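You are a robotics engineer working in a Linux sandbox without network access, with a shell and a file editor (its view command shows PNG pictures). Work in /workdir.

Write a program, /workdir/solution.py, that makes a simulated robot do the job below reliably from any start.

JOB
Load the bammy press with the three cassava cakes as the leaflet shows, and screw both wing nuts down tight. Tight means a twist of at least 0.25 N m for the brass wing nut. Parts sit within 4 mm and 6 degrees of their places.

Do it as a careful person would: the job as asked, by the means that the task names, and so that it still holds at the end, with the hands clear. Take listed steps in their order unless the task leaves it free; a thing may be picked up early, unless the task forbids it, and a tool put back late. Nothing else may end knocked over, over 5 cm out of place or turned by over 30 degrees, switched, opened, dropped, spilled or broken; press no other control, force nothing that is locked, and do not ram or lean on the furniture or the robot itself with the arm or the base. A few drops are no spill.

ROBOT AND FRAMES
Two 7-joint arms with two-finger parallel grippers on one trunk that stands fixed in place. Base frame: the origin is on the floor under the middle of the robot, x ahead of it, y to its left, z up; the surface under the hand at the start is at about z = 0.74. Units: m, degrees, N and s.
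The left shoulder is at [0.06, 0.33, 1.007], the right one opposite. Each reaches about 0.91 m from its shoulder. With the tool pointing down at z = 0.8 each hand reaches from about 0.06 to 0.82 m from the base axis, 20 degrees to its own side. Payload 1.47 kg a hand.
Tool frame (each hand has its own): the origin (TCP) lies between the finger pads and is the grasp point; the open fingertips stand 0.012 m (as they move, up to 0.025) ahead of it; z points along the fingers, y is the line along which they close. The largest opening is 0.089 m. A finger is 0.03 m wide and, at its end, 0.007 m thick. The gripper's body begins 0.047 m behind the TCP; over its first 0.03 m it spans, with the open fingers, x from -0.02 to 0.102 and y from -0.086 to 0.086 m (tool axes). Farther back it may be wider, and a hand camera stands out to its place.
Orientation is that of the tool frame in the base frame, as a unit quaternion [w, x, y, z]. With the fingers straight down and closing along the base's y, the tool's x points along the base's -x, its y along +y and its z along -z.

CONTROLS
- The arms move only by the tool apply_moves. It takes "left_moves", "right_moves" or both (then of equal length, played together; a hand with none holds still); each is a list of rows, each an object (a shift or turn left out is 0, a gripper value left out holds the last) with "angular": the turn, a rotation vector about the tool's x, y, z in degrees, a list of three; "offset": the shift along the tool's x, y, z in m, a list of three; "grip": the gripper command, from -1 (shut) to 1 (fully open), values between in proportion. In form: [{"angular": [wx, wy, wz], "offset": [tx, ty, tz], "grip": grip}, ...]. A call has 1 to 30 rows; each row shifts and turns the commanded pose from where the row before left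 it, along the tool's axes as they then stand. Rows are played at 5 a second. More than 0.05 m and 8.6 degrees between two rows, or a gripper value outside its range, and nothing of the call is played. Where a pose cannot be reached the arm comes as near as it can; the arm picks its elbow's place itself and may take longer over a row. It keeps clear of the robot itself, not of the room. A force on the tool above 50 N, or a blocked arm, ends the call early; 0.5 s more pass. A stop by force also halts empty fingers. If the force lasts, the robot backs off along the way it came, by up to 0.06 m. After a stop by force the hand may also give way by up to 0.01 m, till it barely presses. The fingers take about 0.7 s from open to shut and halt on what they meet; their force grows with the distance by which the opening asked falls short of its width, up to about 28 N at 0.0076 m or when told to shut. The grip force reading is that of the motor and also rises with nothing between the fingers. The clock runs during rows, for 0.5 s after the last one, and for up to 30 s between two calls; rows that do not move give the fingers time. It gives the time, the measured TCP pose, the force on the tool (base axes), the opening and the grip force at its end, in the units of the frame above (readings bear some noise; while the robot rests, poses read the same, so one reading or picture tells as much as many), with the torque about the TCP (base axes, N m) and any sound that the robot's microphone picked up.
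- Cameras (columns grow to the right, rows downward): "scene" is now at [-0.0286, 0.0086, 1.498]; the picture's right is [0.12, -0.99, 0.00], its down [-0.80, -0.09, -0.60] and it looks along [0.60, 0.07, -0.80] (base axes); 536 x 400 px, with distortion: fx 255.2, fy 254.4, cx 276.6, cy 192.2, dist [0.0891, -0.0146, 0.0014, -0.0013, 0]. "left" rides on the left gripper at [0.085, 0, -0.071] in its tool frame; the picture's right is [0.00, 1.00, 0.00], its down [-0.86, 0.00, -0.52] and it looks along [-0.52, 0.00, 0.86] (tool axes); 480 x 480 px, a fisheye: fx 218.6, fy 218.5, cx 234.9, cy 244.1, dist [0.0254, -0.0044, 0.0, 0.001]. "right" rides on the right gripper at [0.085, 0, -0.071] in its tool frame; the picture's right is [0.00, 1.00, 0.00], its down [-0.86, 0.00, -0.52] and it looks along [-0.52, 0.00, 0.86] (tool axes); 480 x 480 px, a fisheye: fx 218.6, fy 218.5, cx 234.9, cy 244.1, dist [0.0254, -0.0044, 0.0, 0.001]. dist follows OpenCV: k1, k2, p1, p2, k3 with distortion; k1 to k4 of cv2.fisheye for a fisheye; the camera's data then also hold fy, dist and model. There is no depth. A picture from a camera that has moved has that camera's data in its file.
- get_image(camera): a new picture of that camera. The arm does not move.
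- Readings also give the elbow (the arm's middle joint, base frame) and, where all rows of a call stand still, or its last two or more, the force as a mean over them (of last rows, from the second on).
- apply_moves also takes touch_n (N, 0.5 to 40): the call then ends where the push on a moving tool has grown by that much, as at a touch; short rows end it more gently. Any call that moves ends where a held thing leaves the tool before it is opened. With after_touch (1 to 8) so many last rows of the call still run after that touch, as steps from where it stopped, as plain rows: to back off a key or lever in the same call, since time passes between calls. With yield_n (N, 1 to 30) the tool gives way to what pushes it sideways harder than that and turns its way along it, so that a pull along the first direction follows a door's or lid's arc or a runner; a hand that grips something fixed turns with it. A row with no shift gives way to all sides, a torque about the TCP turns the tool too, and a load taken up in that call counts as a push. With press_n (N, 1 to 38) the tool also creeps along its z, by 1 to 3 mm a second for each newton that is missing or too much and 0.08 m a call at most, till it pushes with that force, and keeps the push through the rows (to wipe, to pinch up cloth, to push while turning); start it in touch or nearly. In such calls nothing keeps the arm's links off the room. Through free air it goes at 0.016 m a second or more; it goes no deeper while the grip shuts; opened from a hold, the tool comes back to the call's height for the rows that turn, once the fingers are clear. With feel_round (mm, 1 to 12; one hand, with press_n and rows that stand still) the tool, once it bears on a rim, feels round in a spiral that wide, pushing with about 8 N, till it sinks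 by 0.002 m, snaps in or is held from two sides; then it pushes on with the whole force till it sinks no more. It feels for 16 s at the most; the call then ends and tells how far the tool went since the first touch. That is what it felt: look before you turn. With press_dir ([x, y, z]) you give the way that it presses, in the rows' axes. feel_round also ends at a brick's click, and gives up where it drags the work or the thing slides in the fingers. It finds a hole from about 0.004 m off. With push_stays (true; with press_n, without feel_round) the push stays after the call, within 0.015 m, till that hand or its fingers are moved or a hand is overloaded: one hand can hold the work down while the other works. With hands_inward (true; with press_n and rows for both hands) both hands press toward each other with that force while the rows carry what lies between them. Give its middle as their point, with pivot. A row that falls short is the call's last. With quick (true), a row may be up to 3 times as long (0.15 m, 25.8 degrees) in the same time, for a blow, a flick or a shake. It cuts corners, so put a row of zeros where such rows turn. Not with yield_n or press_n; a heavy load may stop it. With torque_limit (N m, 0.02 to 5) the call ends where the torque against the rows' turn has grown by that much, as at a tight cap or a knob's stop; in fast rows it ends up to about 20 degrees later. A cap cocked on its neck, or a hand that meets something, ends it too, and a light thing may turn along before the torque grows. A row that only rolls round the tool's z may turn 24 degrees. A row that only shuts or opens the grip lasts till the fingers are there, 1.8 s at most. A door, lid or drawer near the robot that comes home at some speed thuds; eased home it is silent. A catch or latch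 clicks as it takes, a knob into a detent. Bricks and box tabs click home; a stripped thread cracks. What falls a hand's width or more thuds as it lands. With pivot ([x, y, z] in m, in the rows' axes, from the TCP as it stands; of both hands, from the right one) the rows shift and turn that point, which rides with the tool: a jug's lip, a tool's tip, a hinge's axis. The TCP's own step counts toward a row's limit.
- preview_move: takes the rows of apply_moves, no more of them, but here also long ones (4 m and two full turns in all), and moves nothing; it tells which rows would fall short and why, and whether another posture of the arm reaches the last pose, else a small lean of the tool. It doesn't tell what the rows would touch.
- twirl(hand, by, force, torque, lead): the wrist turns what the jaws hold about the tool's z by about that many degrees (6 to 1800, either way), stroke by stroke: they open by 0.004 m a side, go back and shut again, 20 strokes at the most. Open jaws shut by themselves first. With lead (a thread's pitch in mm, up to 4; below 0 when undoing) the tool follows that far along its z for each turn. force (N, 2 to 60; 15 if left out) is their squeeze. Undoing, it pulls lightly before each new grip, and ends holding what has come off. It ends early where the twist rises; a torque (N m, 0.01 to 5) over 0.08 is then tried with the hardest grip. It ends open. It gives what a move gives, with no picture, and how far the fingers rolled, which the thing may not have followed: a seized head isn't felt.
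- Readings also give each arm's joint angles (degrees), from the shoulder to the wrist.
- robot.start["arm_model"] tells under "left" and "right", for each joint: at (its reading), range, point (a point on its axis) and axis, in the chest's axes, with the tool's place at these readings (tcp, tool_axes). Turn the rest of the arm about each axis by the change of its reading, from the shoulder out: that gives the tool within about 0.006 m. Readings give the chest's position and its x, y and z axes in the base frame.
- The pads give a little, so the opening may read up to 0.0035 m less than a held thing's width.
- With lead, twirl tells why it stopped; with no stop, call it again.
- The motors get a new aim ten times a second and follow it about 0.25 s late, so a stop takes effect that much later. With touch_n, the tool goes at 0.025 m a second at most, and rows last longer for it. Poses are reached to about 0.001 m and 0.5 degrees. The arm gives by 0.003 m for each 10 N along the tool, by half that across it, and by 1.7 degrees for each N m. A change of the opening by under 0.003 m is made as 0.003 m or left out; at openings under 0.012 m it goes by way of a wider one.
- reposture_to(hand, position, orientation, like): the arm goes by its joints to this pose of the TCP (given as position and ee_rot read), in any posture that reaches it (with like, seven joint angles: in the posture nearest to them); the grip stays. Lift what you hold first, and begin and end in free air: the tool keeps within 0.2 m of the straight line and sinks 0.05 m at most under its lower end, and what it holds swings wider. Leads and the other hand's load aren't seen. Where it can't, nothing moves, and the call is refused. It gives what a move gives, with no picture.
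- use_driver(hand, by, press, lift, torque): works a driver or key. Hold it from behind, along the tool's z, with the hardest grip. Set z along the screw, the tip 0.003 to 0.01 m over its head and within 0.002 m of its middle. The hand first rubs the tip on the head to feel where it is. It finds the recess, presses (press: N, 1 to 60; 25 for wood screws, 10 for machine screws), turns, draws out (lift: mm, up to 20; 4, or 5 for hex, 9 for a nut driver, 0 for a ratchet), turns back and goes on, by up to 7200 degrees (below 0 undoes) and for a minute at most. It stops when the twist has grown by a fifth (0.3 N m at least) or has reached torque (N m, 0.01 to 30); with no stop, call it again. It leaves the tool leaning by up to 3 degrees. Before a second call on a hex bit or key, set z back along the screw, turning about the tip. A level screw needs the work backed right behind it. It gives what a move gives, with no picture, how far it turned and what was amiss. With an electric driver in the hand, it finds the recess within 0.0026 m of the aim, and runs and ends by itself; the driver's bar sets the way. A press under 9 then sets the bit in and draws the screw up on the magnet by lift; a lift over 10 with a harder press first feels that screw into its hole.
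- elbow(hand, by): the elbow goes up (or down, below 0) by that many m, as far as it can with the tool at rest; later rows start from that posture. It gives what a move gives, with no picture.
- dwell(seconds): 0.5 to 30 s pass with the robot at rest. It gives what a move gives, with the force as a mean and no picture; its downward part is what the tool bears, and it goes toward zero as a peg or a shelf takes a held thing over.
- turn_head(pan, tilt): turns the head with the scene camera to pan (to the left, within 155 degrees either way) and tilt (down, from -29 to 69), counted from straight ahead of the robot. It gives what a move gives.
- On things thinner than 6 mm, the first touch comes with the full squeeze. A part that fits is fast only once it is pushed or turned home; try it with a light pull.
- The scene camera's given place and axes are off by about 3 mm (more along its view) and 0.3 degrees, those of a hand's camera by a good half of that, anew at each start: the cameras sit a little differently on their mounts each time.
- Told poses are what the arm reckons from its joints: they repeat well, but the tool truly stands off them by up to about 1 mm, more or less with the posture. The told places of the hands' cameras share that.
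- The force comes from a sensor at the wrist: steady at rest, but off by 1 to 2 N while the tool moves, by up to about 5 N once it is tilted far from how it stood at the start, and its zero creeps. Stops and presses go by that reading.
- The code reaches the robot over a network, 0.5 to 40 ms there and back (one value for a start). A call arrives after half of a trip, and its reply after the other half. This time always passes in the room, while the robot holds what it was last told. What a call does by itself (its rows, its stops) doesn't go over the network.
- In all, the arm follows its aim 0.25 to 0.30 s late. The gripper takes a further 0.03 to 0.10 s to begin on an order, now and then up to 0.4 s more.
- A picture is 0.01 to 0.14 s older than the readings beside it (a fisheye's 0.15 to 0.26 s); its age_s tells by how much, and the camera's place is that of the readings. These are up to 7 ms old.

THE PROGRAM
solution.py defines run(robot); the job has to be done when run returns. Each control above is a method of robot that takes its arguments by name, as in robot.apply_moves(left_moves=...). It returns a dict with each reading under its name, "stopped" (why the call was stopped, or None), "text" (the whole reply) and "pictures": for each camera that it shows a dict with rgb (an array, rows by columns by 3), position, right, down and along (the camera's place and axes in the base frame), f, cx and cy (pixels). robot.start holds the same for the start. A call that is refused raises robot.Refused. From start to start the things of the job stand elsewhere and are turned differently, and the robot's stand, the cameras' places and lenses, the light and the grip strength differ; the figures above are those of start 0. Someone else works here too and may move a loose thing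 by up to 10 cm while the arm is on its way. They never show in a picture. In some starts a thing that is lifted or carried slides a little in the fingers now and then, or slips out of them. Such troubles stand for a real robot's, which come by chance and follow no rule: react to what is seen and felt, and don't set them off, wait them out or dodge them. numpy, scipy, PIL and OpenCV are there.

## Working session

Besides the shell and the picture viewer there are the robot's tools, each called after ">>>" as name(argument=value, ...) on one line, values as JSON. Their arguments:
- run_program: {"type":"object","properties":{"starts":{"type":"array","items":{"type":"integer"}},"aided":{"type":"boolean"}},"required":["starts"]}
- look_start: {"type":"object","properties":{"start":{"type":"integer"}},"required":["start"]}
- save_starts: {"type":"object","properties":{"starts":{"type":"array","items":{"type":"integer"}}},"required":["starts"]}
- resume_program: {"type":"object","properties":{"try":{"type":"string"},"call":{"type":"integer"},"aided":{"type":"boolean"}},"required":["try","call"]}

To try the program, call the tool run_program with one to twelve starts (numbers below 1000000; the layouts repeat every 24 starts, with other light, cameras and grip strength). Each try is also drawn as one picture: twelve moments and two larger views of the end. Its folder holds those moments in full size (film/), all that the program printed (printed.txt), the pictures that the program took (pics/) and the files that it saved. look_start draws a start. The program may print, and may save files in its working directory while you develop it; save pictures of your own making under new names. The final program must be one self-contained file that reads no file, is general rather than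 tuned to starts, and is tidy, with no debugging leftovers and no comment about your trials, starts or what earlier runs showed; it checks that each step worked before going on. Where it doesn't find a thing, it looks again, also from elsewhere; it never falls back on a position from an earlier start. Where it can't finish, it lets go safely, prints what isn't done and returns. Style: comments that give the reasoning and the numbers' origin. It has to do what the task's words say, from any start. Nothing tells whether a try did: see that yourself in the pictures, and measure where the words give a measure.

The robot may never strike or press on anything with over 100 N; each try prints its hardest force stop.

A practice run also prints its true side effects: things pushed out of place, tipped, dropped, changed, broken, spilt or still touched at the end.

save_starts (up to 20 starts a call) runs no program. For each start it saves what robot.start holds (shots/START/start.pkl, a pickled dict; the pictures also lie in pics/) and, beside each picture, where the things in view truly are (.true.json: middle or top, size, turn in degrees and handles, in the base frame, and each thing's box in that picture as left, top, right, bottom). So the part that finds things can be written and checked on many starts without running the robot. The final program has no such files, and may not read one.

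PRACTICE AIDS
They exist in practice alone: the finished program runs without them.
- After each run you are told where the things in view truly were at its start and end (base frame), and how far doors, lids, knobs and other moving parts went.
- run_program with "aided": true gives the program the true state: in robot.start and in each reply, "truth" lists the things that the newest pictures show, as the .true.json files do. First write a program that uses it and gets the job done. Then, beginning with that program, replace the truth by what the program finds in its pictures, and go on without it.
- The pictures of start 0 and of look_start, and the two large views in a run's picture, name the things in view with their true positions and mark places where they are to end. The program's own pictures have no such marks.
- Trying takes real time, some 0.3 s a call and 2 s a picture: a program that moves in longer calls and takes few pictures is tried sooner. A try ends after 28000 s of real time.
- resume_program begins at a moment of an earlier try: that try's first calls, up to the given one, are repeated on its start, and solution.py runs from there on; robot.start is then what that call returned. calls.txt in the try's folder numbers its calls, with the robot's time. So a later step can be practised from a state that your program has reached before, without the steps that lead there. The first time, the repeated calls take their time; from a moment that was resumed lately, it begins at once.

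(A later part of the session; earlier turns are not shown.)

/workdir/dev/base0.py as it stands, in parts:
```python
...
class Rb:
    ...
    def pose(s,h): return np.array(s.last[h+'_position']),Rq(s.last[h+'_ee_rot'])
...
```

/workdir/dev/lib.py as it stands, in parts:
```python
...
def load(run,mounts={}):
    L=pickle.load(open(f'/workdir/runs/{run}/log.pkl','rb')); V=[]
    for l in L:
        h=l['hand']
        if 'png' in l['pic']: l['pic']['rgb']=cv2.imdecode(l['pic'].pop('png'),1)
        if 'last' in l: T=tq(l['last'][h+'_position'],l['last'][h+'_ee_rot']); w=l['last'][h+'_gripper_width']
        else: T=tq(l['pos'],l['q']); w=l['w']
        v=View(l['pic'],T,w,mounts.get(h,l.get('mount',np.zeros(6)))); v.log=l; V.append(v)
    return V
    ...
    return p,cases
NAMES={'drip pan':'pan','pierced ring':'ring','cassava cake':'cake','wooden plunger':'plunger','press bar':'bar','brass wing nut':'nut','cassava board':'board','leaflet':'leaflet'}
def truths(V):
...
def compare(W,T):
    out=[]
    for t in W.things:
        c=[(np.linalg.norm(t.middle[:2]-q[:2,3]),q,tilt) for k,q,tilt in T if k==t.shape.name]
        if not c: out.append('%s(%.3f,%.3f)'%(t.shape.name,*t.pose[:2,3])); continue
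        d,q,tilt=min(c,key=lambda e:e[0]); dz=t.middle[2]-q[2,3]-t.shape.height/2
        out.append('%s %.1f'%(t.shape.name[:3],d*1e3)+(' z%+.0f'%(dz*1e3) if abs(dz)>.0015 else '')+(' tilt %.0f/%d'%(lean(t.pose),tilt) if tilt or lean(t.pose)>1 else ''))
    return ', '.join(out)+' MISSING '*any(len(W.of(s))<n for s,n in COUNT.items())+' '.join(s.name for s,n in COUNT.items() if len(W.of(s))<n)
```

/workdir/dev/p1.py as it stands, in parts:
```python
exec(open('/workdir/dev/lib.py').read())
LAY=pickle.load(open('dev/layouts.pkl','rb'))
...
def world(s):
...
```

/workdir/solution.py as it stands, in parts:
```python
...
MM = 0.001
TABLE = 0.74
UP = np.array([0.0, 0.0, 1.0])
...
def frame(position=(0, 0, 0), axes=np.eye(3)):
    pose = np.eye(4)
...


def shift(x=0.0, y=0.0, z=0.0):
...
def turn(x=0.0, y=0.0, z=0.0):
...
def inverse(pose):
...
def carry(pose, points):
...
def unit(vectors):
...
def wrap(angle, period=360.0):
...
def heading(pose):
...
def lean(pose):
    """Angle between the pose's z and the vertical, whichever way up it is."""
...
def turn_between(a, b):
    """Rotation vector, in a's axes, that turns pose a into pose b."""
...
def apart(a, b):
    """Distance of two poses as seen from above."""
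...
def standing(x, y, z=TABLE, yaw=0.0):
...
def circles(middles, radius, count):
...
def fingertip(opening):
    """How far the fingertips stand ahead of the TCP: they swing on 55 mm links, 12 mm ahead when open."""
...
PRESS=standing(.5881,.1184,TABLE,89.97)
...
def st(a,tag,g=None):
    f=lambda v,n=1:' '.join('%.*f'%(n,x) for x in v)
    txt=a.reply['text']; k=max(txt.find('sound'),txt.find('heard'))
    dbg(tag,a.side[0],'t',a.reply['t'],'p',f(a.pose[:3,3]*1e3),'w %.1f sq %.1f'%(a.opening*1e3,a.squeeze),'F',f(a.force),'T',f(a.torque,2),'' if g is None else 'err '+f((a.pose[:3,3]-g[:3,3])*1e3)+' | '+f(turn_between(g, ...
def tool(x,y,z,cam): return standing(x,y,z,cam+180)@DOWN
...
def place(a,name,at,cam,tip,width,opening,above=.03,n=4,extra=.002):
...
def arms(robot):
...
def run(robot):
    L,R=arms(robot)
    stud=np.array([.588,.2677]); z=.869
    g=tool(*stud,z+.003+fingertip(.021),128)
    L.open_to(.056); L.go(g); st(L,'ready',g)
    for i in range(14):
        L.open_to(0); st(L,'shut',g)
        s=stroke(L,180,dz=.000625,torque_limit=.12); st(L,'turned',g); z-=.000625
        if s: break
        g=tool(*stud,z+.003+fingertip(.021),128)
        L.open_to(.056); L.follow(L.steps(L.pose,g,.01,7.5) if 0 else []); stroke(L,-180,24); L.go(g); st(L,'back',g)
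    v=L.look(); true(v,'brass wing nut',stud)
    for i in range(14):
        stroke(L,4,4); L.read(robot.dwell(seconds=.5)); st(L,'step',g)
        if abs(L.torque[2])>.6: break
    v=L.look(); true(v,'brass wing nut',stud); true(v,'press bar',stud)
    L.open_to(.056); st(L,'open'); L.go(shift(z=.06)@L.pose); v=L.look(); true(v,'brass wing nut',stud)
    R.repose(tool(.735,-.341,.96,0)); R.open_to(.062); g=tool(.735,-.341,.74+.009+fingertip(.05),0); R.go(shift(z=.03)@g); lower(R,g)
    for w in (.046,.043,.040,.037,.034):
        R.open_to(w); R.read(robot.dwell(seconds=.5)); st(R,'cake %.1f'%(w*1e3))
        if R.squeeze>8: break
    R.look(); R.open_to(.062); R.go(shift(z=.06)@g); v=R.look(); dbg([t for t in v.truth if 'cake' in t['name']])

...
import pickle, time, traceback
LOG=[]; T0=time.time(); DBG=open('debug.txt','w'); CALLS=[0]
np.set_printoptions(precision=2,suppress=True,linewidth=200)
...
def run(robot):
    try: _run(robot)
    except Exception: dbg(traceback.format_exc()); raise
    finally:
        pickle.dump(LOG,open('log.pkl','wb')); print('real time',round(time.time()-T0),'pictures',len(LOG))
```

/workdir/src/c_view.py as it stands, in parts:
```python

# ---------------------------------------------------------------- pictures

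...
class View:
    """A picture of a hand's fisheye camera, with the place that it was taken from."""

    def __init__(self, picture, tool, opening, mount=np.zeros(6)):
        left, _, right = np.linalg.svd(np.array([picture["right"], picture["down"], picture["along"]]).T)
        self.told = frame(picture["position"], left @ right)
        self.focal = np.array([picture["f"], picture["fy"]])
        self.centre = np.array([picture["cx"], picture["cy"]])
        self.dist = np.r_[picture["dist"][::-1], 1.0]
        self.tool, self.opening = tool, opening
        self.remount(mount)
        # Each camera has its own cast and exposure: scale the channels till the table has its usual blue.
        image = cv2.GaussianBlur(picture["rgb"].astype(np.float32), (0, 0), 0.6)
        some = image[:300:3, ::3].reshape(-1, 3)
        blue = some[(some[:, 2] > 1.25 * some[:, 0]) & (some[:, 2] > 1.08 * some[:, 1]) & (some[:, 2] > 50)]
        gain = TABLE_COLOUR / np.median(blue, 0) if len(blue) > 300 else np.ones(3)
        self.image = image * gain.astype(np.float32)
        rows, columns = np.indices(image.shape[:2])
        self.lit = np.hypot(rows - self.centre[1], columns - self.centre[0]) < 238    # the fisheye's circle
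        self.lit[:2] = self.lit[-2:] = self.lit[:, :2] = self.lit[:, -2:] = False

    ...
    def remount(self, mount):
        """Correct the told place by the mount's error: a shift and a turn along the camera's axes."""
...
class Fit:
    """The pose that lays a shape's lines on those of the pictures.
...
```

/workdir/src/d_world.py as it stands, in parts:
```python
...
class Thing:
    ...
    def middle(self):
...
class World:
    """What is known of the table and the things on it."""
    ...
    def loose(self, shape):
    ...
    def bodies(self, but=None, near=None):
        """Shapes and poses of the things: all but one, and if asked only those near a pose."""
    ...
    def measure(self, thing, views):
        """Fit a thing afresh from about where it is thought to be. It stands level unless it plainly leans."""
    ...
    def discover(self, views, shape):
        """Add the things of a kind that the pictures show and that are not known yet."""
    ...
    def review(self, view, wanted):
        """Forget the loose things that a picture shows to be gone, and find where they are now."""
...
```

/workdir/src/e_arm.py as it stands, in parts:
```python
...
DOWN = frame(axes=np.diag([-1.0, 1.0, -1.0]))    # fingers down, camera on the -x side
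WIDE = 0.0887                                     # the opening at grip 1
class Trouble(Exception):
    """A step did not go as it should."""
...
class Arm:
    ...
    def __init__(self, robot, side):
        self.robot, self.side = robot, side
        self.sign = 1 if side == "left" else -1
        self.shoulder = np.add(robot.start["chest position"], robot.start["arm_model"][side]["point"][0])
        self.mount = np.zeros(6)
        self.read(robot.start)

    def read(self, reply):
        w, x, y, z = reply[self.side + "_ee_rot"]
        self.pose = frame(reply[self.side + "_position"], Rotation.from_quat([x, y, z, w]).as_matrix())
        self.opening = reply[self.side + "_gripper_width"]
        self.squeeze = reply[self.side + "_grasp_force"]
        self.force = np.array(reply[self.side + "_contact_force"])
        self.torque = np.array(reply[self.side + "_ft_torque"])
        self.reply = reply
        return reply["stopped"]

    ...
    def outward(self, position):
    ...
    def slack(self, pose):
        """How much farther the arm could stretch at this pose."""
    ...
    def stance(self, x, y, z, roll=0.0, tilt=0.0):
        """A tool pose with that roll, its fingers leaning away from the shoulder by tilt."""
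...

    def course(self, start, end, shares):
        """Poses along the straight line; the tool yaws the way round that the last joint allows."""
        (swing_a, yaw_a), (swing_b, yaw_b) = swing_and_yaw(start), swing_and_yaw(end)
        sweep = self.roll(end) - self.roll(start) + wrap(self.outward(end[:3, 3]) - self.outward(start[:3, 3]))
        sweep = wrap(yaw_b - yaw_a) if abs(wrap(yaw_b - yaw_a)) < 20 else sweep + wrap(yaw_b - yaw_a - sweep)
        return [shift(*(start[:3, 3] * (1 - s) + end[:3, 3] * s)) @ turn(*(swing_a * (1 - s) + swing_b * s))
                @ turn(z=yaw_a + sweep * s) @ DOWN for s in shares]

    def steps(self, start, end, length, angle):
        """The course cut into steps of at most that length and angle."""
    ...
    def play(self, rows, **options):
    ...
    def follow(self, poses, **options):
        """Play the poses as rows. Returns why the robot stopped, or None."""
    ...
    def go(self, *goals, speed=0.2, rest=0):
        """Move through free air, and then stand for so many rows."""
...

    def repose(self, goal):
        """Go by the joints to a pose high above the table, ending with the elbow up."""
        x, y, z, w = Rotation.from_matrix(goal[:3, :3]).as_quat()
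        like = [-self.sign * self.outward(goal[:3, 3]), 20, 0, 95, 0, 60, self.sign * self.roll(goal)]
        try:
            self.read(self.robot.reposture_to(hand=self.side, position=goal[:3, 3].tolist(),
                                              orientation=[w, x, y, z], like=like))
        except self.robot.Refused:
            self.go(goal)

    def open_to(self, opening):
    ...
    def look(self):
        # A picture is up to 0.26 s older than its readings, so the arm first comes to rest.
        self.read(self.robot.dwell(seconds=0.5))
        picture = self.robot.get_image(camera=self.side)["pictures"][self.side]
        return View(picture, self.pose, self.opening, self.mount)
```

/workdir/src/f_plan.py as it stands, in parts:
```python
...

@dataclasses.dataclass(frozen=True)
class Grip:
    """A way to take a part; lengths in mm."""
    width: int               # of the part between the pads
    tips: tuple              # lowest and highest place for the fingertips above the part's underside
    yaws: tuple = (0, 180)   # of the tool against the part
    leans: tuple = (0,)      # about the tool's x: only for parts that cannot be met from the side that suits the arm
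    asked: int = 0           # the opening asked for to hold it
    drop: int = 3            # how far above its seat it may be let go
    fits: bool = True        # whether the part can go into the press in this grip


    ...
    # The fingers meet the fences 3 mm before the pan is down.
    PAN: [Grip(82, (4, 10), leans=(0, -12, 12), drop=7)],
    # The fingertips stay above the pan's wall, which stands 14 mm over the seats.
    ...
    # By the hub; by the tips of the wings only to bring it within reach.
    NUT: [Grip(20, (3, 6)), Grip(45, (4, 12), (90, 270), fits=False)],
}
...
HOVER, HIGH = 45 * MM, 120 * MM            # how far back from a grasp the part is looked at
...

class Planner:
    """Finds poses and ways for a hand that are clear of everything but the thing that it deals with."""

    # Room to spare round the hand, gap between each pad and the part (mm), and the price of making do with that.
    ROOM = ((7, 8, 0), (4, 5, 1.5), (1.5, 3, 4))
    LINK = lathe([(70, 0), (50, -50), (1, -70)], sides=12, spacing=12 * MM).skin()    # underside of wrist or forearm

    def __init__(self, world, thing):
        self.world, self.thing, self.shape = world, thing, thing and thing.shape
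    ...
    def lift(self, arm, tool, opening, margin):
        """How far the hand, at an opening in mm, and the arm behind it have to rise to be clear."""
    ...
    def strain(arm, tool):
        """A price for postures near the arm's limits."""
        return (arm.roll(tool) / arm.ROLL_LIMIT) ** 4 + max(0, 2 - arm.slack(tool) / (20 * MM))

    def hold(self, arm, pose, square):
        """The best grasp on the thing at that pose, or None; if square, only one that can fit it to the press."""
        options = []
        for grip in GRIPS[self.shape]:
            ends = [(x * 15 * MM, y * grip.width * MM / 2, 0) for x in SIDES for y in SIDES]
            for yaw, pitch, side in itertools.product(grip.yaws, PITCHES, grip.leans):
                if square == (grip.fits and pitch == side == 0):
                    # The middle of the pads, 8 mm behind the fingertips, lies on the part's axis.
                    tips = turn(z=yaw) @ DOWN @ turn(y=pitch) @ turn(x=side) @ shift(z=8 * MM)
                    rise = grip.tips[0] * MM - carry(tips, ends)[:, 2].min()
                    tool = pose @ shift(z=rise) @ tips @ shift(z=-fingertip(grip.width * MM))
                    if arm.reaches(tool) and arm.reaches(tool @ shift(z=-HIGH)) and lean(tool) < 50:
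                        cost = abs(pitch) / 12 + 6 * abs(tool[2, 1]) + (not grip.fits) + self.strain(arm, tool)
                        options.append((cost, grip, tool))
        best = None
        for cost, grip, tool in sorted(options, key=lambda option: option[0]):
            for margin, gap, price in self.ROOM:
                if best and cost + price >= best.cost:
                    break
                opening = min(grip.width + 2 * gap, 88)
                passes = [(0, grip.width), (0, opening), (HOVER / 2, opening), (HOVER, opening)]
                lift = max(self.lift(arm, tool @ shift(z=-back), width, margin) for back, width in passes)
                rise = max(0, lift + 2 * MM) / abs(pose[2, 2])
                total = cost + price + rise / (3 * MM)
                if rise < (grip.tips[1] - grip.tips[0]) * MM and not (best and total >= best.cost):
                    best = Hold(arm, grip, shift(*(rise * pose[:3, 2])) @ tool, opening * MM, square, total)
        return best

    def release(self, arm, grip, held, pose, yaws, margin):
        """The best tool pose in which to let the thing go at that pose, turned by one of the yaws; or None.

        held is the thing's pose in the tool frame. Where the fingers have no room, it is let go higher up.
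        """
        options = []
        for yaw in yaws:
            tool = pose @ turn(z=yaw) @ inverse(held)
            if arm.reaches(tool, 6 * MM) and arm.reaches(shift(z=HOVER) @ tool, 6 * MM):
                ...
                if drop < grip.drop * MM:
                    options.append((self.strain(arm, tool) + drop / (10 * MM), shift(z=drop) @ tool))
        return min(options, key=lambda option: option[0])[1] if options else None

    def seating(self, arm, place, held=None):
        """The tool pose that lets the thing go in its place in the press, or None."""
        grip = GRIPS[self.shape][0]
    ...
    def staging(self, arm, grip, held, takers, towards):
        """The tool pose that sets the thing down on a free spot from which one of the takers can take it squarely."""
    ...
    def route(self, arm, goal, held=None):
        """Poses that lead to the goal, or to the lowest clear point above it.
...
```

```bash
cd /workdir && python - <<'E'
p='src/f_plan.py'; s=open(p).read()
s=s.replace("""    drop: int = 3            # how far above its seat it may be let go
""","""    drop: int = 3            # how far above its seat it may be let go
    shy: float = 4           # it is not in if it stops higher than this on the way there
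""")
s=s.replace("leans=(0, -12, 12), drop=7)","leans=(0, -12, 12), drop=7, shy=2.5)")
s=s.replace("NUT: [Grip(20, (3, 6)),","NUT: [Grip(20, (3, 6), shy=2.5),")
s=s.replace("""        return (arm.roll(tool) / arm.ROLL_LIMIT) ** 4 + max(0, 2 - arm.slack(tool) / (20 * MM))""","""        return ((arm.roll(tool) / arm.ROLL_LIMIT) ** 4 + max(0, 2 - arm.slack(tool) / (20 * MM))
                + np.linalg.norm(turn_between(arm.pose, tool)) / 300)""")
s=s.replace('"""A price for postures near the arm\'s limits."""','"""A price for postures near the arm\'s limits, and a small one for turning the hand."""')
s=s.replace("(HOVER / 2, opening), (HOVER, opening)]","(HOVER / 2, opening), (HOVER, opening), (HIGH, opening)]")
s=s.replace("""        return min(options, key=lambda option: option[0])[1]


def choose""","""        poses = min(options, key=lambda option: option[0])[1]
        return poses[:-1:3] + poses[-1:]


def choose""")
open(p,'w').write(s)

p='src/e_arm.py'; s=open(p).read()
s=s.replace("""        self.mount = np.zeros(6)
        self.read""","""        self.mount = np.zeros(6)    # the error of its camera's mount
        self.bias = np.eye(4)       # and of its own reckoning, so that both arms agree on where the press is
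        self.read""")
s=s.replace("self.pose = frame(reply[self.side","self.pose = self.bias @ frame(reply[self.side")
s=s.replace("""    def repose(self, goal):""","""    def feel(self, goal, force, step):
        \"\"\"Move in short steps till the goal or a touch. Returns how far short of the goal it ended.\"\"\"
        self.follow(self.steps(self.pose, goal, step, 3), touch_n=force)
        return float((goal[:3, 3] - self.pose[:3, 3]) @ goal[:3, 2])

    def repose(self, goal):""")
s=s.replace("return View(picture, self.pose, self.opening, self.mount)","return View(picture, self.pose, self.opening, self.mount, self.bias)")
open(p,'w').write(s)
p='src/c_view.py'; s=open(p).read()
s=s.replace("opening, mount=np.zeros(6)):","opening, mount, bias):").replace('self.told = frame(picture["position"], left @ right)','self.told = bias @ frame(picture["position"], left @ right)')
open(p,'w').write(s)
p='dev/lib.py'; s=open(p).read()
s=s.replace("v=View(l['pic'],T,w,mounts.get(h,l.get('mount',np.zeros(6))))","B=l.get('bias',np.eye(4)); v=View(l['pic'],B@T,w,mounts.get(h,l.get('mount',np.zeros(6))),B)")
open(p,'w').write(s)
E
cat > src/g_job.py <<'E'


# ---------------------------------------------------------------- the job

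SEATS, STUDS = (76 * MM, 0, -76 * MM), (148 * MM, -148 * MM)    # along the press
CLEAR = 0.97                                                    # a height of the TCP well above the studs
IN_HAND = (4 * MM, 0.5 * MM, 3 * MM, 1, 6, 1)                   # how a part can shift between the pads, in tool axes
TIGHT = 0.42                                                    # N m: the 0.25 asked for, the thread's drag and a margin


class Job:
    def __init__(self, robot):
        self.arms = [Arm(robot, "right"), Arm(robot, "left")]
        self.world = self.press = None
        self.working = None    # the arm that is not parked
        self.load = None       # the thing in its hand, the grip, and the thing's pose in the tool frame

    # ---- getting about

    def rise(self, arm):
        """Draw the hand in and up to where it can swing freely."""
        if arm.pose[2, 3] < CLEAR - 15 * MM or arm.pose[0, 3] > 0.68:
            goal = arm.within(arm.pose, 0.6, CLEAR)
            arm.go(*(Planner(self.world, None).route(arm, goal) if self.world else [goal]))

    def park(self):
        if self.working:
            self.rise(self.working)
            self.working.repose(self.working.stance(0.36, 0.5 * self.working.sign, 1.0))
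            self.working = None

    def visit(self, arm, goal):
        """Bring the empty hand to a pose from above, with the other arm out of the way."""
        if self.working is not arm:
            self.park()
        self.working = arm
        self.rise(arm)
        arm.repose(arm.within(goal, 0.6, CLEAR))
        arm.go(*(Planner(self.world, None).route(arm, goal) if self.world else []), goal)

    def stations(self, arm):
        """Poses from which a hand's camera sees its half of the table; for the far side the hand leans out."""
        return [arm.stance(x, y * arm.sign, z, 0, tilt) for x, y, z, tilt in
                ((0.36, 0.5, 1.0, 0), (0.72, 0.53, 0.96, 25), (0.72, 0.18, 0.96, 25), (0.42, 0.17, 1.0, 0))]

    # ---- looking

    def survey(self):
        """Find everything on the table, and each camera's true place on its hand."""
        for arm in self.arms:
            arm.repose(self.stations(arm)[0])
        views = {}
        for arm in self.arms:
            self.park()
            self.working, views[arm] = arm, []
            for station in self.stations(arm):
                arm.go(station)
                views[arm].append(arm.look())
        everything = [view for arm in self.arms for view in views[arm]]
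        self.world = World(everything)
        self.world.discover(everything, PRESS)
        self.search(PRESS)
        self.press = self.world.of(PRESS)[0]
        for arm in reversed(self.arms):
            everything += self.calibrate(arm, views[arm])
        for shape in COUNT:
            self.world.discover(everything, shape)
        dbg_world(self.world)  # dev
        for shape in COUNT:
            self.search(shape)

    def calibrate(self, arm, earlier):
        """Look at the press with the hand turned four ways: the mount's error turns with it and so stands out."""
        centre = arm.within(self.press.pose, 0.62, 0.93)[:3, 3]
        aside = np.cross(UP, unit((centre - arm.shoulder) * (1, 1, 0)))
        views = []
        for k, roll in enumerate((-135, -45, 45, 135)):
            station = arm.stance(*(centre + aside * 0.07 * (-1) ** k), roll)
            if k:
                arm.go(station)
            else:
                self.visit(arm, station)
            views.append(arm.look())
        near = [view for view in earlier if apart(view.pose, self.press.pose) < 0.33]
        fit = Fit(views + near, PRESS, self.press.pose, SLIDING, WIDE_SEARCH + (2,), mount=np.zeros(6))
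        dbg('calibrated', arm.side, '%.2f' % fit.score, fit.pose[:2, 3] * 1e3, heading(fit.pose), fit.mount[:3] * 1e3, fit.mount[3:])  # dev
        if fit.score < 0.5:
            raise Trouble("the press is not seen well enough")
        arm.mount = fit.mount
        for view in earlier:
            view.remount(arm.mount)
        if arm is self.arms[1]:
            # The press's x is to point to the robot's left.
            self.press.pose = fit.pose @ turn(z=180 * (fit.pose[1, 0] < 0))
        else:
            arm.bias = self.press.pose @ inverse(fit.pose)
            arm.read(arm.reply)
        return views

    def search(self, shape, near=None):
        """Look about, nearest to a pose first, till all things of a kind are known."""
        spots = [(arm, arm.stance(x, y * arm.sign, 0.94, 0, 25 * (x > 0.6))) for arm in self.arms
                 for x in (0.33, 0.52, 0.72) for y in (0.08, 0.3, 0.52)]
        if near is not None:
            spots.sort(key=lambda spot: apart(spot[1], near))
        for arm, station in spots:
            if len(self.world.of(shape)) >= COUNT[shape]:
                return
            dbg('searching', shape.name, station[:3, 3])  # dev
            self.visit(arm, station)
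            self.world.review(arm.look(), None)

    # ---- taking and setting down

    def approach(self, thing, hold):
        """Come close over the thing, looking twice, as it may have been moved. Returns the grasp as it is then."""
        arm, views = hold.arm, []
        self.visit(arm, hold.tool @ shift(z=-HIGH))
        for _ in range(4):
            views = views[-1:] + [arm.look()]
            self.world.review(views[-1], thing)
            if thing not in self.world.things:
                raise Trouble(f"the {thing.shape.name} is not where it was")
            score = self.world.measure(thing, views)
            dbg_thing('measured %.2f' % score, thing, views[-1])  # dev
            hold = Planner(self.world, thing).hold(arm, thing.pose, hold.square)
            if hold is None:
                raise Trouble(f"the {thing.shape.name} cannot be taken as planned")
            hover = hold.tool @ shift(z=-HOVER)
            if abs(arm.opening - hold.opening) > 2 * MM:
                arm.open_to(hold.opening)
            if np.linalg.norm(hover[:3, 3] - arm.pose[:3, 3]) < 6 * MM and np.linalg.norm(turn_between(hover, arm.pose)) < 6:
                arm.go(hover, speed=0.05)
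                return hold
            arm.go(hold.tool @ shift(z=-HIGH), hover, speed=0.15)
        raise Trouble(f"the {thing.shape.name} does not measure the same twice")

    def take(self, thing, hold):
        """Grasp the thing, lift it a little and see how it sits in the hand."""
        hold = self.approach(thing, hold)
        arm, grip = hold.arm, hold.grip
        short = arm.feel(hold.tool, 5, 4 * MM)
        dbg_arm('down', arm, hold.tool)  # dev
        if short > 2.5 * MM:
            raise Trouble(f"the fingers met something at the {thing.shape.name}")
        arm.open_to(grip.asked * MM)
        dbg_arm('shut', arm, hold.tool)  # dev
        if not grip.asked and abs(arm.opening / MM - grip.width) > 5:
            raise Trouble(f"the fingers did not shut on the {thing.shape.name}")
        # The pads centre the part and turn it their way; along them it stays where it stood.
        x, _, z = (inverse(arm.pose) @ hold.tool)[:3, 3]
        self.load = Load(thing, grip, shift(x, 0, z) @ inverse(hold.tool) @ thing.pose)
        arm.go(shift(z=25 * MM) @ arm.pose, speed=0.06)
        if self.gauge(arm) < 0.35:
            raise Trouble(f"the {thing.shape.name} did not come up with the hand")
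        return hold

    def gauge(self, arm):
        """Measure how the load sits between the pads. Returns how well it was seen."""
        load, view = self.load, arm.look()
        fit = Fit([view], load.thing.shape, arm.pose @ load.held, IN_HAND, WIDE_SEARCH, axes=arm.pose[:3, :3])
        seen = inverse(arm.pose) @ fit.pose
        dbg_held(load, seen, fit, view, arm)  # dev
        # Small differences are the picture's error rather than sliding.
        moved = np.linalg.norm((seen - load.held)[:3, 3]) > 2.5 * MM or np.linalg.norm(turn_between(seen, load.held)) > 5
        if fit.score > 0.6 and moved:
            load.held = seen
        load.thing.pose = arm.pose @ load.held
        return fit.score

    def let_go(self, arm):
        """Open the fingers just clear of the load and draw back."""
        load, self.load = self.load, None
        load.thing.pose = arm.pose @ load.held
        arm.open_to((load.grip.width + 10) * MM)
        arm.go(shift(z=HOVER) @ arm.pose, speed=0.1)

    def set_down(self, arm, place):
        """Put the load on a free spot of the table from which it can be taken squarely to its place."""
        load = self.load
        planner = Planner(self.world, load.thing)
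        takers = [taker for taker in self.arms if planner.seating(taker, place) is not None] or self.arms
        tool = planner.staging(arm, load.grip, load.held, takers, place)
        if tool is None:
            raise Trouble(f"there is no free spot for the {load.thing.shape.name}")
        arm.go(*planner.route(arm, tool, load.held))
        arm.feel(shift(z=-3 * MM) @ tool, 2.5, 2 * MM)
        dbg_arm('set down', arm, tool)  # dev
        self.let_go(arm)
        load.thing.pose = standing(*load.thing.middle[:2], TABLE, heading(load.thing.pose))

    # ---- fitting parts to the press

    def insert(self, arm, place):
        """Lower the load into its place, trying round about if it is stopped. Returns whether it went in."""
        load = self.load
        shape, planner = load.thing.shape, Planner(self.world, load.thing)
        tool = planner.seating(arm, place, load.held)
        if tool is None:
            return False
        arm.go(*planner.route(arm, tool, load.held))
        self.gauge(arm)
        tool = planner.seating(arm, place, load.held)
        if tool is None:
            return False
        over = shift(z=planner.relief(12).lift(carry(tool @ load.held, shape.skin)) + 5 * MM)
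        # Steps of 1.5 mm, the play of the bar and the nuts on the studs, so that no gap is stepped over.
        offsets = [0 * UP] + [point for radius, count in ((1.6, 6), (3.2, 10)) for point, _ in circles([0 * UP], radius * MM, count)]
        for offset in offsets:
            aim = shift(*offset) @ tool
            arm.go(over @ aim, speed=0.05, rest=2)
            dbg_arm('over', arm, over @ aim)  # dev
            # A plunger is let go just above its cake, so as not to dent it; other parts are felt home.
            end = shift(z=1.5 * MM if shape is PLUNGER else -1 * MM) @ aim
            arm.feel(end, 3, 2 * MM)
            dbg_arm('lowered %s' % (offset * 1e3), arm, aim)  # dev
            if arm.pose[2, 3] - tool[2, 3] < load.grip.shy * MM:
                return True
            arm.go(shift(z=(over @ aim)[2, 3] - arm.pose[2, 3]) @ arm.pose, speed=0.05)
        return False

    def seated(self, arm, thing, place):
        """Look whether a part that was let go sits in its place, and note exactly where."""
        view = arm.look()
        guess = place @ turn(z=wrap(heading(thing.pose) - heading(place), 180) * (thing.shape is NUT))
        others = self.world.bodies(thing, place)
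        fit = Fit([view], thing.shape, guess, SLIDING, others=others)
        free = Fit([view], thing.shape, fit.pose, FREE, others=others)
        dbg('   seated? %.2f off' % fit.score, (inverse(place) @ fit.pose)[:3, 3] * 1e3, '%.1f' % wrap(heading(fit.pose) - heading(place), 180), 'free %.2f' % free.score, (inverse(place) @ free.pose)[:3, 3] * 1e3, 'lean %.1f' % lean(free.pose))  # dev
        thing.pose = fit.pose if fit.score > 0.5 and apart(fit.pose, place) < 4 * MM else guess
        dbg_thing('seated', thing, view)  # dev
        return True

    def screw(self, arm, place):
        """Run the nut in the hand down its stud in half turns. place is where it rests on the thread's start."""
        nut, grip = self.load.thing, self.load.grip
        axis = shift(*place[:3, 3]) @ shift(z=grip.tips[0] * MM + fingertip(grip.width * MM))
        begin = axis @ turn(z=arm.outward(place[:3, 3]) + 270) @ DOWN
        self.load = None
        for stroke in range(20):
            # The pitch is 1.25 mm, and the bar lies 8 mm under the thread's start. A light push starts the thread.
            options = {"press_n": 4} if stroke == 0 else {}
            stopped = arm.play([{"angular": [0, 0, 20], "offset": [0, 0, 1.25 * MM / 18]}] * 9, torque_limit=0.14, **options)
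            dbg_arm('stroke %d' % stroke, arm, begin)  # dev
            if stopped and stroke > 7:
                self.tighten(arm)
                nut.pose = standing(*place[:2, 3], place[2, 3] - 8 * MM, heading(arm.pose))
                return
            arm.open_to(56 * MM)
            back = 90 - arm.roll(arm.pose)
            arm.play([{"angular": [0, 0, -back / 8]}] * 8)
            arm.go(shift(z=-min(0.625 * (stroke + 1), 8) * MM) @ begin)
            arm.open_to(0)
            if abs(arm.opening / MM - grip.width) > 5:
                break
        raise Trouble("the nut does not run down its stud")

    def tighten(self, arm):
        """Turn the nut in the fingers by small steps till it stands against the twist wanted, and let go."""
        for _ in range(15):
            arm.play([{"angular": [0, 0, 3]}, {}, {}])
            dbg_arm('tighten', arm)  # dev
            if arm.torque[2] > TIGHT:
                arm.open_to(56 * MM)
                arm.go(shift(z=HOVER) @ arm.pose, speed=0.1)
                return
        raise Trouble("the nut does not come tight")

    def install(self, shape, place):
        """Bring a part of that kind into a place, however often it is moved or lost on the way."""
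        for _ in range(8):
            thing = None
            try:
                choice = choose(self.world, self.arms, self.world.loose(shape), place)
                if choice is None:
                    raise Trouble(f"no {shape.name} can be taken")
                thing, hold = choice
                dbg('==', shape.name, thing.pose[:3, 3], hold.arm.side, 'square' * hold.square, 'lean %.0f cost %.1f' % (lean(hold.tool), hold.cost), hold.arm.reply['t'])  # dev
                hold = self.take(thing, hold)
                arm = hold.arm
                if not (hold.square and self.insert(arm, place)):
                    self.set_down(arm, place)
                    continue
                if shape is NUT:
                    self.screw(arm, place)
                else:
                    self.let_go(arm)
                if self.seated(arm, thing, place if shape is not NUT else thing.pose):
                    thing.fixed = True
                    return thing
            except Trouble as trouble:
                dbg('!! TROUBLE', trouble)  # dev
                self.recover(thing, shape)
        raise Trouble(f"a {shape.name} could not be put in its place")

    def recover(self, thing, shape):
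        """After trouble: free the hand, and find the thing again."""
        arm = self.working
        near = arm.pose
        self.load = None
        arm.open_to(min(arm.opening + 15 * MM, WIDE))
        arm.go(arm.pose @ shift(z=-HOVER), speed=0.1)
        if thing in self.world.things:
            self.world.things.remove(thing)
        self.world.review(arm.look(), None)
        self.search(shape, near)

    def work(self):
        self.survey()
        base = self.press.pose
        # Heights in the stack: the press's top, the pan's floor, a cake, the shoulders of the posts, the threads' start.
        pan = self.install(PAN, base @ shift(z=30 * MM))
        tray = pan.pose @ turn(z=180 * (pan.pose[:3, 0] @ base[:3, 0] < 0))
        rings = [self.install(RING, tray @ shift(x, 0, 4 * MM)) for x in SEATS]
        moulds = [frame(ring.pose[:3, 3], base[:3, :3]) for ring in rings]
        for mould in moulds:
            self.install(CAKE, mould)
        for mould in moulds:
            self.install(PLUNGER, mould @ shift(z=22 * MM))
        self.install(BAR, base @ shift(z=102 * MM))
        for x in STUDS:
            self.install(NUT, base @ shift(x, 0, 132 * MM))


def run(robot):
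    job = Job(robot)
    try:
        job.work()
        print("The press is loaded and both wing nuts are tight.")
    except Trouble as trouble:
        print(f"Not finished: {trouble}.")
    job.park()
E
python - <<'E'
p='/workdir/src/e_arm.py'; s=open(p).read()
s=s.replace("""    def course(self""","""    def within(self, pose, radius, z):
        \"\"\"An upright stance at that height, as near to a pose as the radius from the shoulder allows.\"\"\"
        out = pose[:2, 3] - self.shoulder[:2]
        x, y = self.shoulder[:2] + unit(out) * np.clip(np.linalg.norm(out), 0.3, radius)
        return self.stance(x, y, z, self.roll(pose) if pose[2, 2] < 0 else 0)

    def course(self""")
open(p,'w').write(s)
p='/workdir/src/f_plan.py'; s=open(p).read()
s=s.replace("""class Planner:""","""@dataclasses.dataclass
class Load:
    \"\"\"A thing in the hand; held is its pose in the tool frame.\"\"\"
    thing: Thing
    grip: Grip
    held: np.ndarray


class Planner:""")
open(p,'w').write(s)
E
cat > dev/hook.py <<'E'

# ---- dev hook
import pickle, time, traceback
LOG=[]; T0=time.time(); DBG=open('debug.txt','w'); CALLS=[0]
np.set_printoptions(precision=2,suppress=True,linewidth=200)
NAMES={'drip pan':'pan','pierced ring':'ring','cassava cake':'cake','wooden plunger':'plunger','press bar':'bar','brass wing nut':'nut','cassava board':'board','leaflet':'leaflet'}
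def dbg(*a): print(*a,file=DBG,flush=True)
def _f(v,n=1): return ' '.join('%.*f'%(n,x) for x in v)
def _true(view,thing,middle):
    c=[t for t in view.truth or [] if NAMES.get(t['name'])==thing.shape.name]
    return min(c,key=lambda t:np.linalg.norm(t['centre']-middle)) if c else None
def dbg_thing(tag,thing,view):
    t=_true(view,thing,thing.middle)
    dbg('  ',tag,thing.shape.name,_f(thing.middle*1e3),'yaw %.1f lean %.0f'%(heading(thing.pose),lean(thing.pose)),'' if not t else '| err '+_f((thing.middle-t['centre'])*1e3)+' yaw %.0f tilt %.0f'%(t['yaw'],t['tilt']))
def dbg_held(load,seen,fit,view,arm):
    h=UP*load.thing.shape.height/2; t=_true(view,load.thing,carry(arm.pose@load.held,h))
    LOG[-1]['held']=(load.thing.shape.name,load.held.copy())
    dbg('   held %.2f seen-thought'%fit.score,_f((carry(seen,h)-carry(load.held,h))*1e3),'|',_f(turn_between(inverse(load.held),inverse(seen))),'' if not t else '| true-thought '+_f((carry(inverse(arm.pose),t['centre'])-carry(load.held,h))*1e3)+' tilt %.0f'%t['tilt'],'w %.1f'%(arm.opening*1e3))
def dbg_arm(tag,a,g=None):
    txt=a.reply['text']; k=max(txt.find('sound'),txt.find('heard'))
    dbg('  ',tag,'#%d t %.0f'%(CALLS[0],a.reply['t']),'w %.1f sq %.1f'%(a.opening*1e3,a.squeeze),'F',_f(a.force),'T',_f(a.torque,2),'' if g is None else 'err '+_f((a.pose[:3,3]-g[:3,3])*1e3)+' | '+_f(turn_between(g,a.pose)),(a.reply['stopped'] or '')[:50],txt[k-10:k+80] if k>=0 else '')
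def dbg_world(w): dbg('world',w.area,', '.join('%s %s'%(t.shape.name,_f(t.middle*1e3,0))+(' lean %.0f'%lean(t.pose))*int(lean(t.pose)>1) for t in w.things))
def look(self):
    self.read(self.robot.dwell(seconds=0.5))
    r=self.robot.get_image(camera=self.side); picture=r["pictures"][self.side]
    LOG.append(dict(tag=traceback.extract_stack()[-2].name,hand=self.side,pic=dict(picture),last={k:v for k,v in self.reply.items() if k not in('pictures','text','truth')},truth=r.get('truth'),mount=self.mount.copy(),bias=self.bias.copy(),world=[(t.shape.name,t.pose.copy(),t.fixed) for t in JOB[0].world.things] if JOB[0].world else []))
    LOG[-1]['pic']['png']=cv2.imencode('.png',LOG[-1]['pic'].pop('rgb'))[1]
    v=View(picture,self.pose,self.opening,self.mount,self.bias); v.n=len(LOG)-1; v.truth=r.get('truth')
    dbg(f'      pic {v.n} {LOG[-1]["tag"]} {self.side} #{CALLS[0]} t={self.reply["t"]:.0f}')
    return v
Arm.look=look
JOB=[None]; _init=Job.__init__
def init(self,robot): JOB[0]=self; _init(self,robot)
Job.__init__=init
class Proxy:
    def __init__(self,r): self._r=r; self.start=r.start; self.Refused=r.Refused
    def __getattr__(self,n):
        f=getattr(self._r,n)
        def call(**k):
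            CALLS[0]+=1
            try: r=f(**k)
            except self.Refused as e: dbg('   REFUSED',n,str(e)[:200]); raise
            if r.get('stopped') and 'touch_n' not in k and 'torque_limit' not in k: dbg('   STOPPED',n,'#%d'%CALLS[0],r['stopped'][:200])
            return r
        return call
_run=run
def run(robot):
    try: _run(Proxy(robot))
    except Exception: dbg(traceback.format_exc()); raise
    finally:
        pickle.dump(LOG,open('log.pkl','wb')); print('real time',round(time.time()-T0),'pictures',len(LOG))
E
cat > mk.sh <<'E'
cd /workdir; cat src/[a-h]_*.py dev/hook.py > solution.py; python -m py_compile solution.py && wc -l solution.py
E
sh mk.sh
```

```text
1364 solution.py
```

```bash
cd /workdir && python - <<'E'
p='src/g_job.py'; s=open(p).read()
s=s.replace("""        arm.mount = fit.mount
        for view in earlier:
            view.remount(arm.mount)
        if arm""","""        arm.mount = fit.mount
        if arm""")
s=s.replace("""            arm.read(arm.reply)
        return views""","""            arm.read(arm.reply)
        for view in earlier + views:
            view.told, view.tool = arm.bias @ view.told, arm.bias @ view.tool
            view.remount(arm.mount)
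        return views""")
s=s.replace("""        nut, grip = self.load.thing, self.load.grip
""","""        nut, grip = self.load.thing, self.load.grip
        place = standing(*(arm.pose @ self.load.held)[:2, 3], place[2, 3])
""")
open(p,'w').write(s)
E
sh mk.sh
```

```text
1366 solution.py
```

>>> run_program(starts=[25,26,28], aided=true)

```text
start 25: the program crashed; ended at 386 s after 288 calls; force stops 0; side effects: none; picture: runs/013_start25/film.png
truly, at the start (base frame, m): drip pan middle [0.585, 0.39, 0.749], turned 82.0 degrees; pierced ring middle [0.725, 0.614, 0.759], turned -43.0 degrees; cassava cake middle [0.775, -0.106, 0.751], turned 117.0 degrees; wooden plunger middle [0.708, -0.403, 0.763], turned 81.0 degrees; pierced ring middle [0.776, 0.465, 0.759], turned 56.0 degrees; cassava cake middle [0.462, 0.035, 0.751], turned -8.0 degrees; wooden plunger middle [0.638, -0.315, 0.763], turned -8.0 degrees; pierced ring middle [0.359, 0.252, 0.759], turned 174.0 degrees; cassava cake middle [0.632, -0.198, 0.751], turned 47.0 degrees; wooden plunger middle [0.519, -0.453, 0.763], turned -17.0 degrees; press bar middle [0.77, 0.18, 0.751], turned -80.0 degrees; brass wing nut middle [0.478, 0.165, 0.752], turned 105.0 degrees; brass wing nut middle [0.364, 0.022, 0.752], turned 63.0 degrees; cassava board middle [0.538, -0.265, 0.746], turned -90.0 degrees
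truly, at the end (base frame, m): drip pan middle [0.588, 0.07, 0.779], turned -90.0 degrees; pierced ring middle [0.588, 0.071, 0.793], turned -119.0 degrees; cassava cake middle [0.775, -0.106, 0.751], turned 117.0 degrees; wooden plunger middle [0.708, -0.403, 0.763], turned 81.0 degrees; pierced ring middle [0.589, -0.006, 0.793], turned 160.0 degrees; cassava cake middle [0.587, 0.146, 0.785], turned 126.0 degrees; wooden plunger middle [0.638, -0.315, 0.763], turned -8.0 degrees; pierced ring middle [0.588, 0.146, 0.793], turned 171.0 degrees; cassava cake middle [0.632, -0.198, 0.751], turned 47.0 degrees; wooden plunger middle [0.519, -0.453, 0.763], turned -17.0 degrees; press bar middle [0.77, 0.18, 0.751], turned -80.0 degrees; brass wing nut middle [0.478, 0.165, 0.752], turned 105.0 degrees; brass wing nut middle [0.364, 0.022, 0.752], turned 63.0 degrees; leaflet middle [0.96, 0.102, 0.873], turned -87.0 degrees; cassava board middle [0.538, -0.265, 0.746], turned -90.0 degrees
Not finished: the right arm did not get where it was sent (None).
real time 427 pictures 51
Traceback (most recent call last):
  File "solution.py", line 1363, in run
    try: _run(Proxy(robot))
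         ~~~~^^^^^^^^^^^^^^
  File "solution.py", line 1315, in run
    job.park()
    ~~~~~~~~^^
  File "solution.py", line 1009, in park
    self.rise(self.working)
    ~~~~~~~~~^^^^^^^^^^^^^^
  File "solution.py", line 1005, in rise
    arm.go(*(Planner(self.world, None).route(arm, goal) if self.world else [goal]))
             ~~~~~~~~~~~~~~~~~~~~~~~~~~~~~~~^^^^^^^^^^^
  File "solution.py", line 962, in route
    raise Trouble(f"the {arm.side} arm finds no clear way")
<run_path>.Trouble: the right arm finds no clear way

start 26: the program ran to its end; ended at 883 s after 686 calls; force stops 0; side effects: none; picture: runs/013_start26/film.png
truly, at the start (base frame, m): drip pan middle [0.446, 0.215, 0.749], turned 87.0 degrees; pierced ring middle [0.653, 0.481, 0.759], turned -117.0 degrees; cassava cake middle [0.496, -0.429, 0.751], turned -131.0 degrees; wooden plunger middle [0.639, -0.535, 0.763], turned -31.0 degrees; pierced ring middle [0.903, 0.302, 0.759], turned 136.0 degrees; cassava cake middle [0.761, -0.469, 0.751], turned -51.0 degrees; wooden plunger middle [0.444, -0.024, 0.763], turned -60.0 degrees; pierced ring middle [0.572, 0.257, 0.759], turned -127.0 degrees; cassava cake middle [0.694, -0.187, 0.757], turned 136.0 degrees; wooden plunger middle [0.91, -0.353, 0.763], turned 42.0 degrees; press bar middle [0.742, 0.043, 0.751], turned 86.0 degrees; brass wing nut middle [0.783, 0.275, 0.752], turned -150.0 degrees; brass wing nut middle [0.769, -0.317, 0.752], turned -168.0 degrees; cassava board middle [0.623, -0.31, 0.746], turned -93.0 degrees
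truly, at the end (base frame, m): drip pan middle [0.639, 0.021, 0.779], turned 90.0 degrees; pierced ring middle [0.639, 0.097, 0.793], turned 123.0 degrees; wooden plunger middle [0.638, 0.021, 0.819], turned 90.0 degrees; pierced ring middle [0.64, -0.055, 0.793], turned -134.0 degrees; wooden plunger middle [0.64, 0.097, 0.819], turned 180.0 degrees; pierced ring middle [0.639, 0.022, 0.793], turned -141.0 degrees; wooden plunger middle [0.641, -0.055, 0.819], turned -77.0 degrees; press bar middle [0.639, 0.02, 0.853], turned 90.0 degrees; brass wing nut middle [0.638, 0.168, 0.876], turned -133.0 degrees; brass wing nut middle [0.638, -0.128, 0.884], turned -74.0 degrees; cassava board middle [0.623, -0.31, 0.746], turned -93.0 degrees
Not finished: a nut could not be put in its place.
real time 1006 pictures 112

start 28: the program crashed; ended at 614 s after 485 calls; force stops 0; side effects: none; picture: runs/013_start28/film.png
truly, at the start (base frame, m): drip pan middle [0.539, 0.564, 0.749], turned -88.0 degrees; pierced ring middle [0.641, 0.674, 0.759], turned 144.0 degrees; cassava cake middle [0.496, 0.249, 0.751], turned 28.0 degrees; wooden plunger middle [0.413, 0.189, 0.763], turned 96.0 degrees; pierced ring middle [0.64, 0.522, 0.759], turned -5.0 degrees; cassava cake middle [0.45, -0.246, 0.751], turned -79.0 degrees; wooden plunger middle [0.651, -0.271, 0.763], turned 100.0 degrees; pierced ring middle [0.739, 0.408, 0.759], turned -150.0 degrees; cassava cake middle [0.667, -0.073, 0.751], turned 133.0 degrees; wooden plunger middle [0.802, 0.006, 0.763], turned -40.0 degrees; press bar middle [0.822, 0.527, 0.751], turned -90.0 degrees; brass wing nut middle [0.341, 0.332, 0.752], turned 170.0 degrees; brass wing nut middle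 [0.697, 0.165, 0.752], turned -101.0 degrees; cassava board middle [0.538, -0.115, 0.746], turned -90.0 degrees
truly, at the end (base frame, m): drip pan middle [0.589, 0.22, 0.779], turned -90.0 degrees; pierced ring middle [0.589, 0.297, 0.793], turned -18.0 degrees; cassava cake middle [0.59, 0.297, 0.785], turned 100.0 degrees; wooden plunger middle [0.413, 0.189, 0.763], turned 96.0 degrees; pierced ring middle [0.59, 0.22, 0.793], turned -35.0 degrees; cassava cake middle [0.589, 0.22, 0.785], turned 175.0 degrees; wooden plunger middle [0.651, -0.271, 0.763], turned 100.0 degrees; pierced ring middle [0.589, 0.144, 0.793], turned 14.0 degrees; cassava cake middle [0.589, 0.143, 0.785], turned -102.0 degrees; wooden plunger middle [0.802, 0.006, 0.763], turned -40.0 degrees; press bar middle [0.822, 0.527, 0.751], turned -90.0 degrees; brass wing nut middle [0.341, 0.332, 0.752], turned 170.0 degrees; brass wing nut middle [0.697, 0.165, 0.752], turned -101.0 degrees; cassava board middle [0.538, -0.115, 0.746], turned -90.0 degrees; leaflet middle [0.976, 0.201, 0.873], turned -87.0 degrees
Not finished: the right arm did not get where it was sent (None).
real time 706 pictures 71
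Traceback (most recent call last):
  File "solution.py", line 1363, in run
    try: _run(Proxy(robot))
         ~~~~^^^^^^^^^^^^^^
  File "solution.py", line 1315, in run
    job.park()
    ~~~~~~~~^^
  File "solution.py", line 1009, in park
    self.rise(self.working)
    ~~~~~~~~~^^^^^^^^^^^^^^
  File "solution.py", line 1005, in rise
    arm.go(*(Planner(self.world, None).route(arm, goal) if self.world else [goal]))
             ~~~~~~~~~~~~~~~~~~~~~~~~~~~~~~~^^^^^^^^^^^
  File "solution.py", line 962, in route
    raise Trouble(f"the {arm.side} arm finds no clear way")
<run_path>.Trouble: the right arm finds no clear way
```

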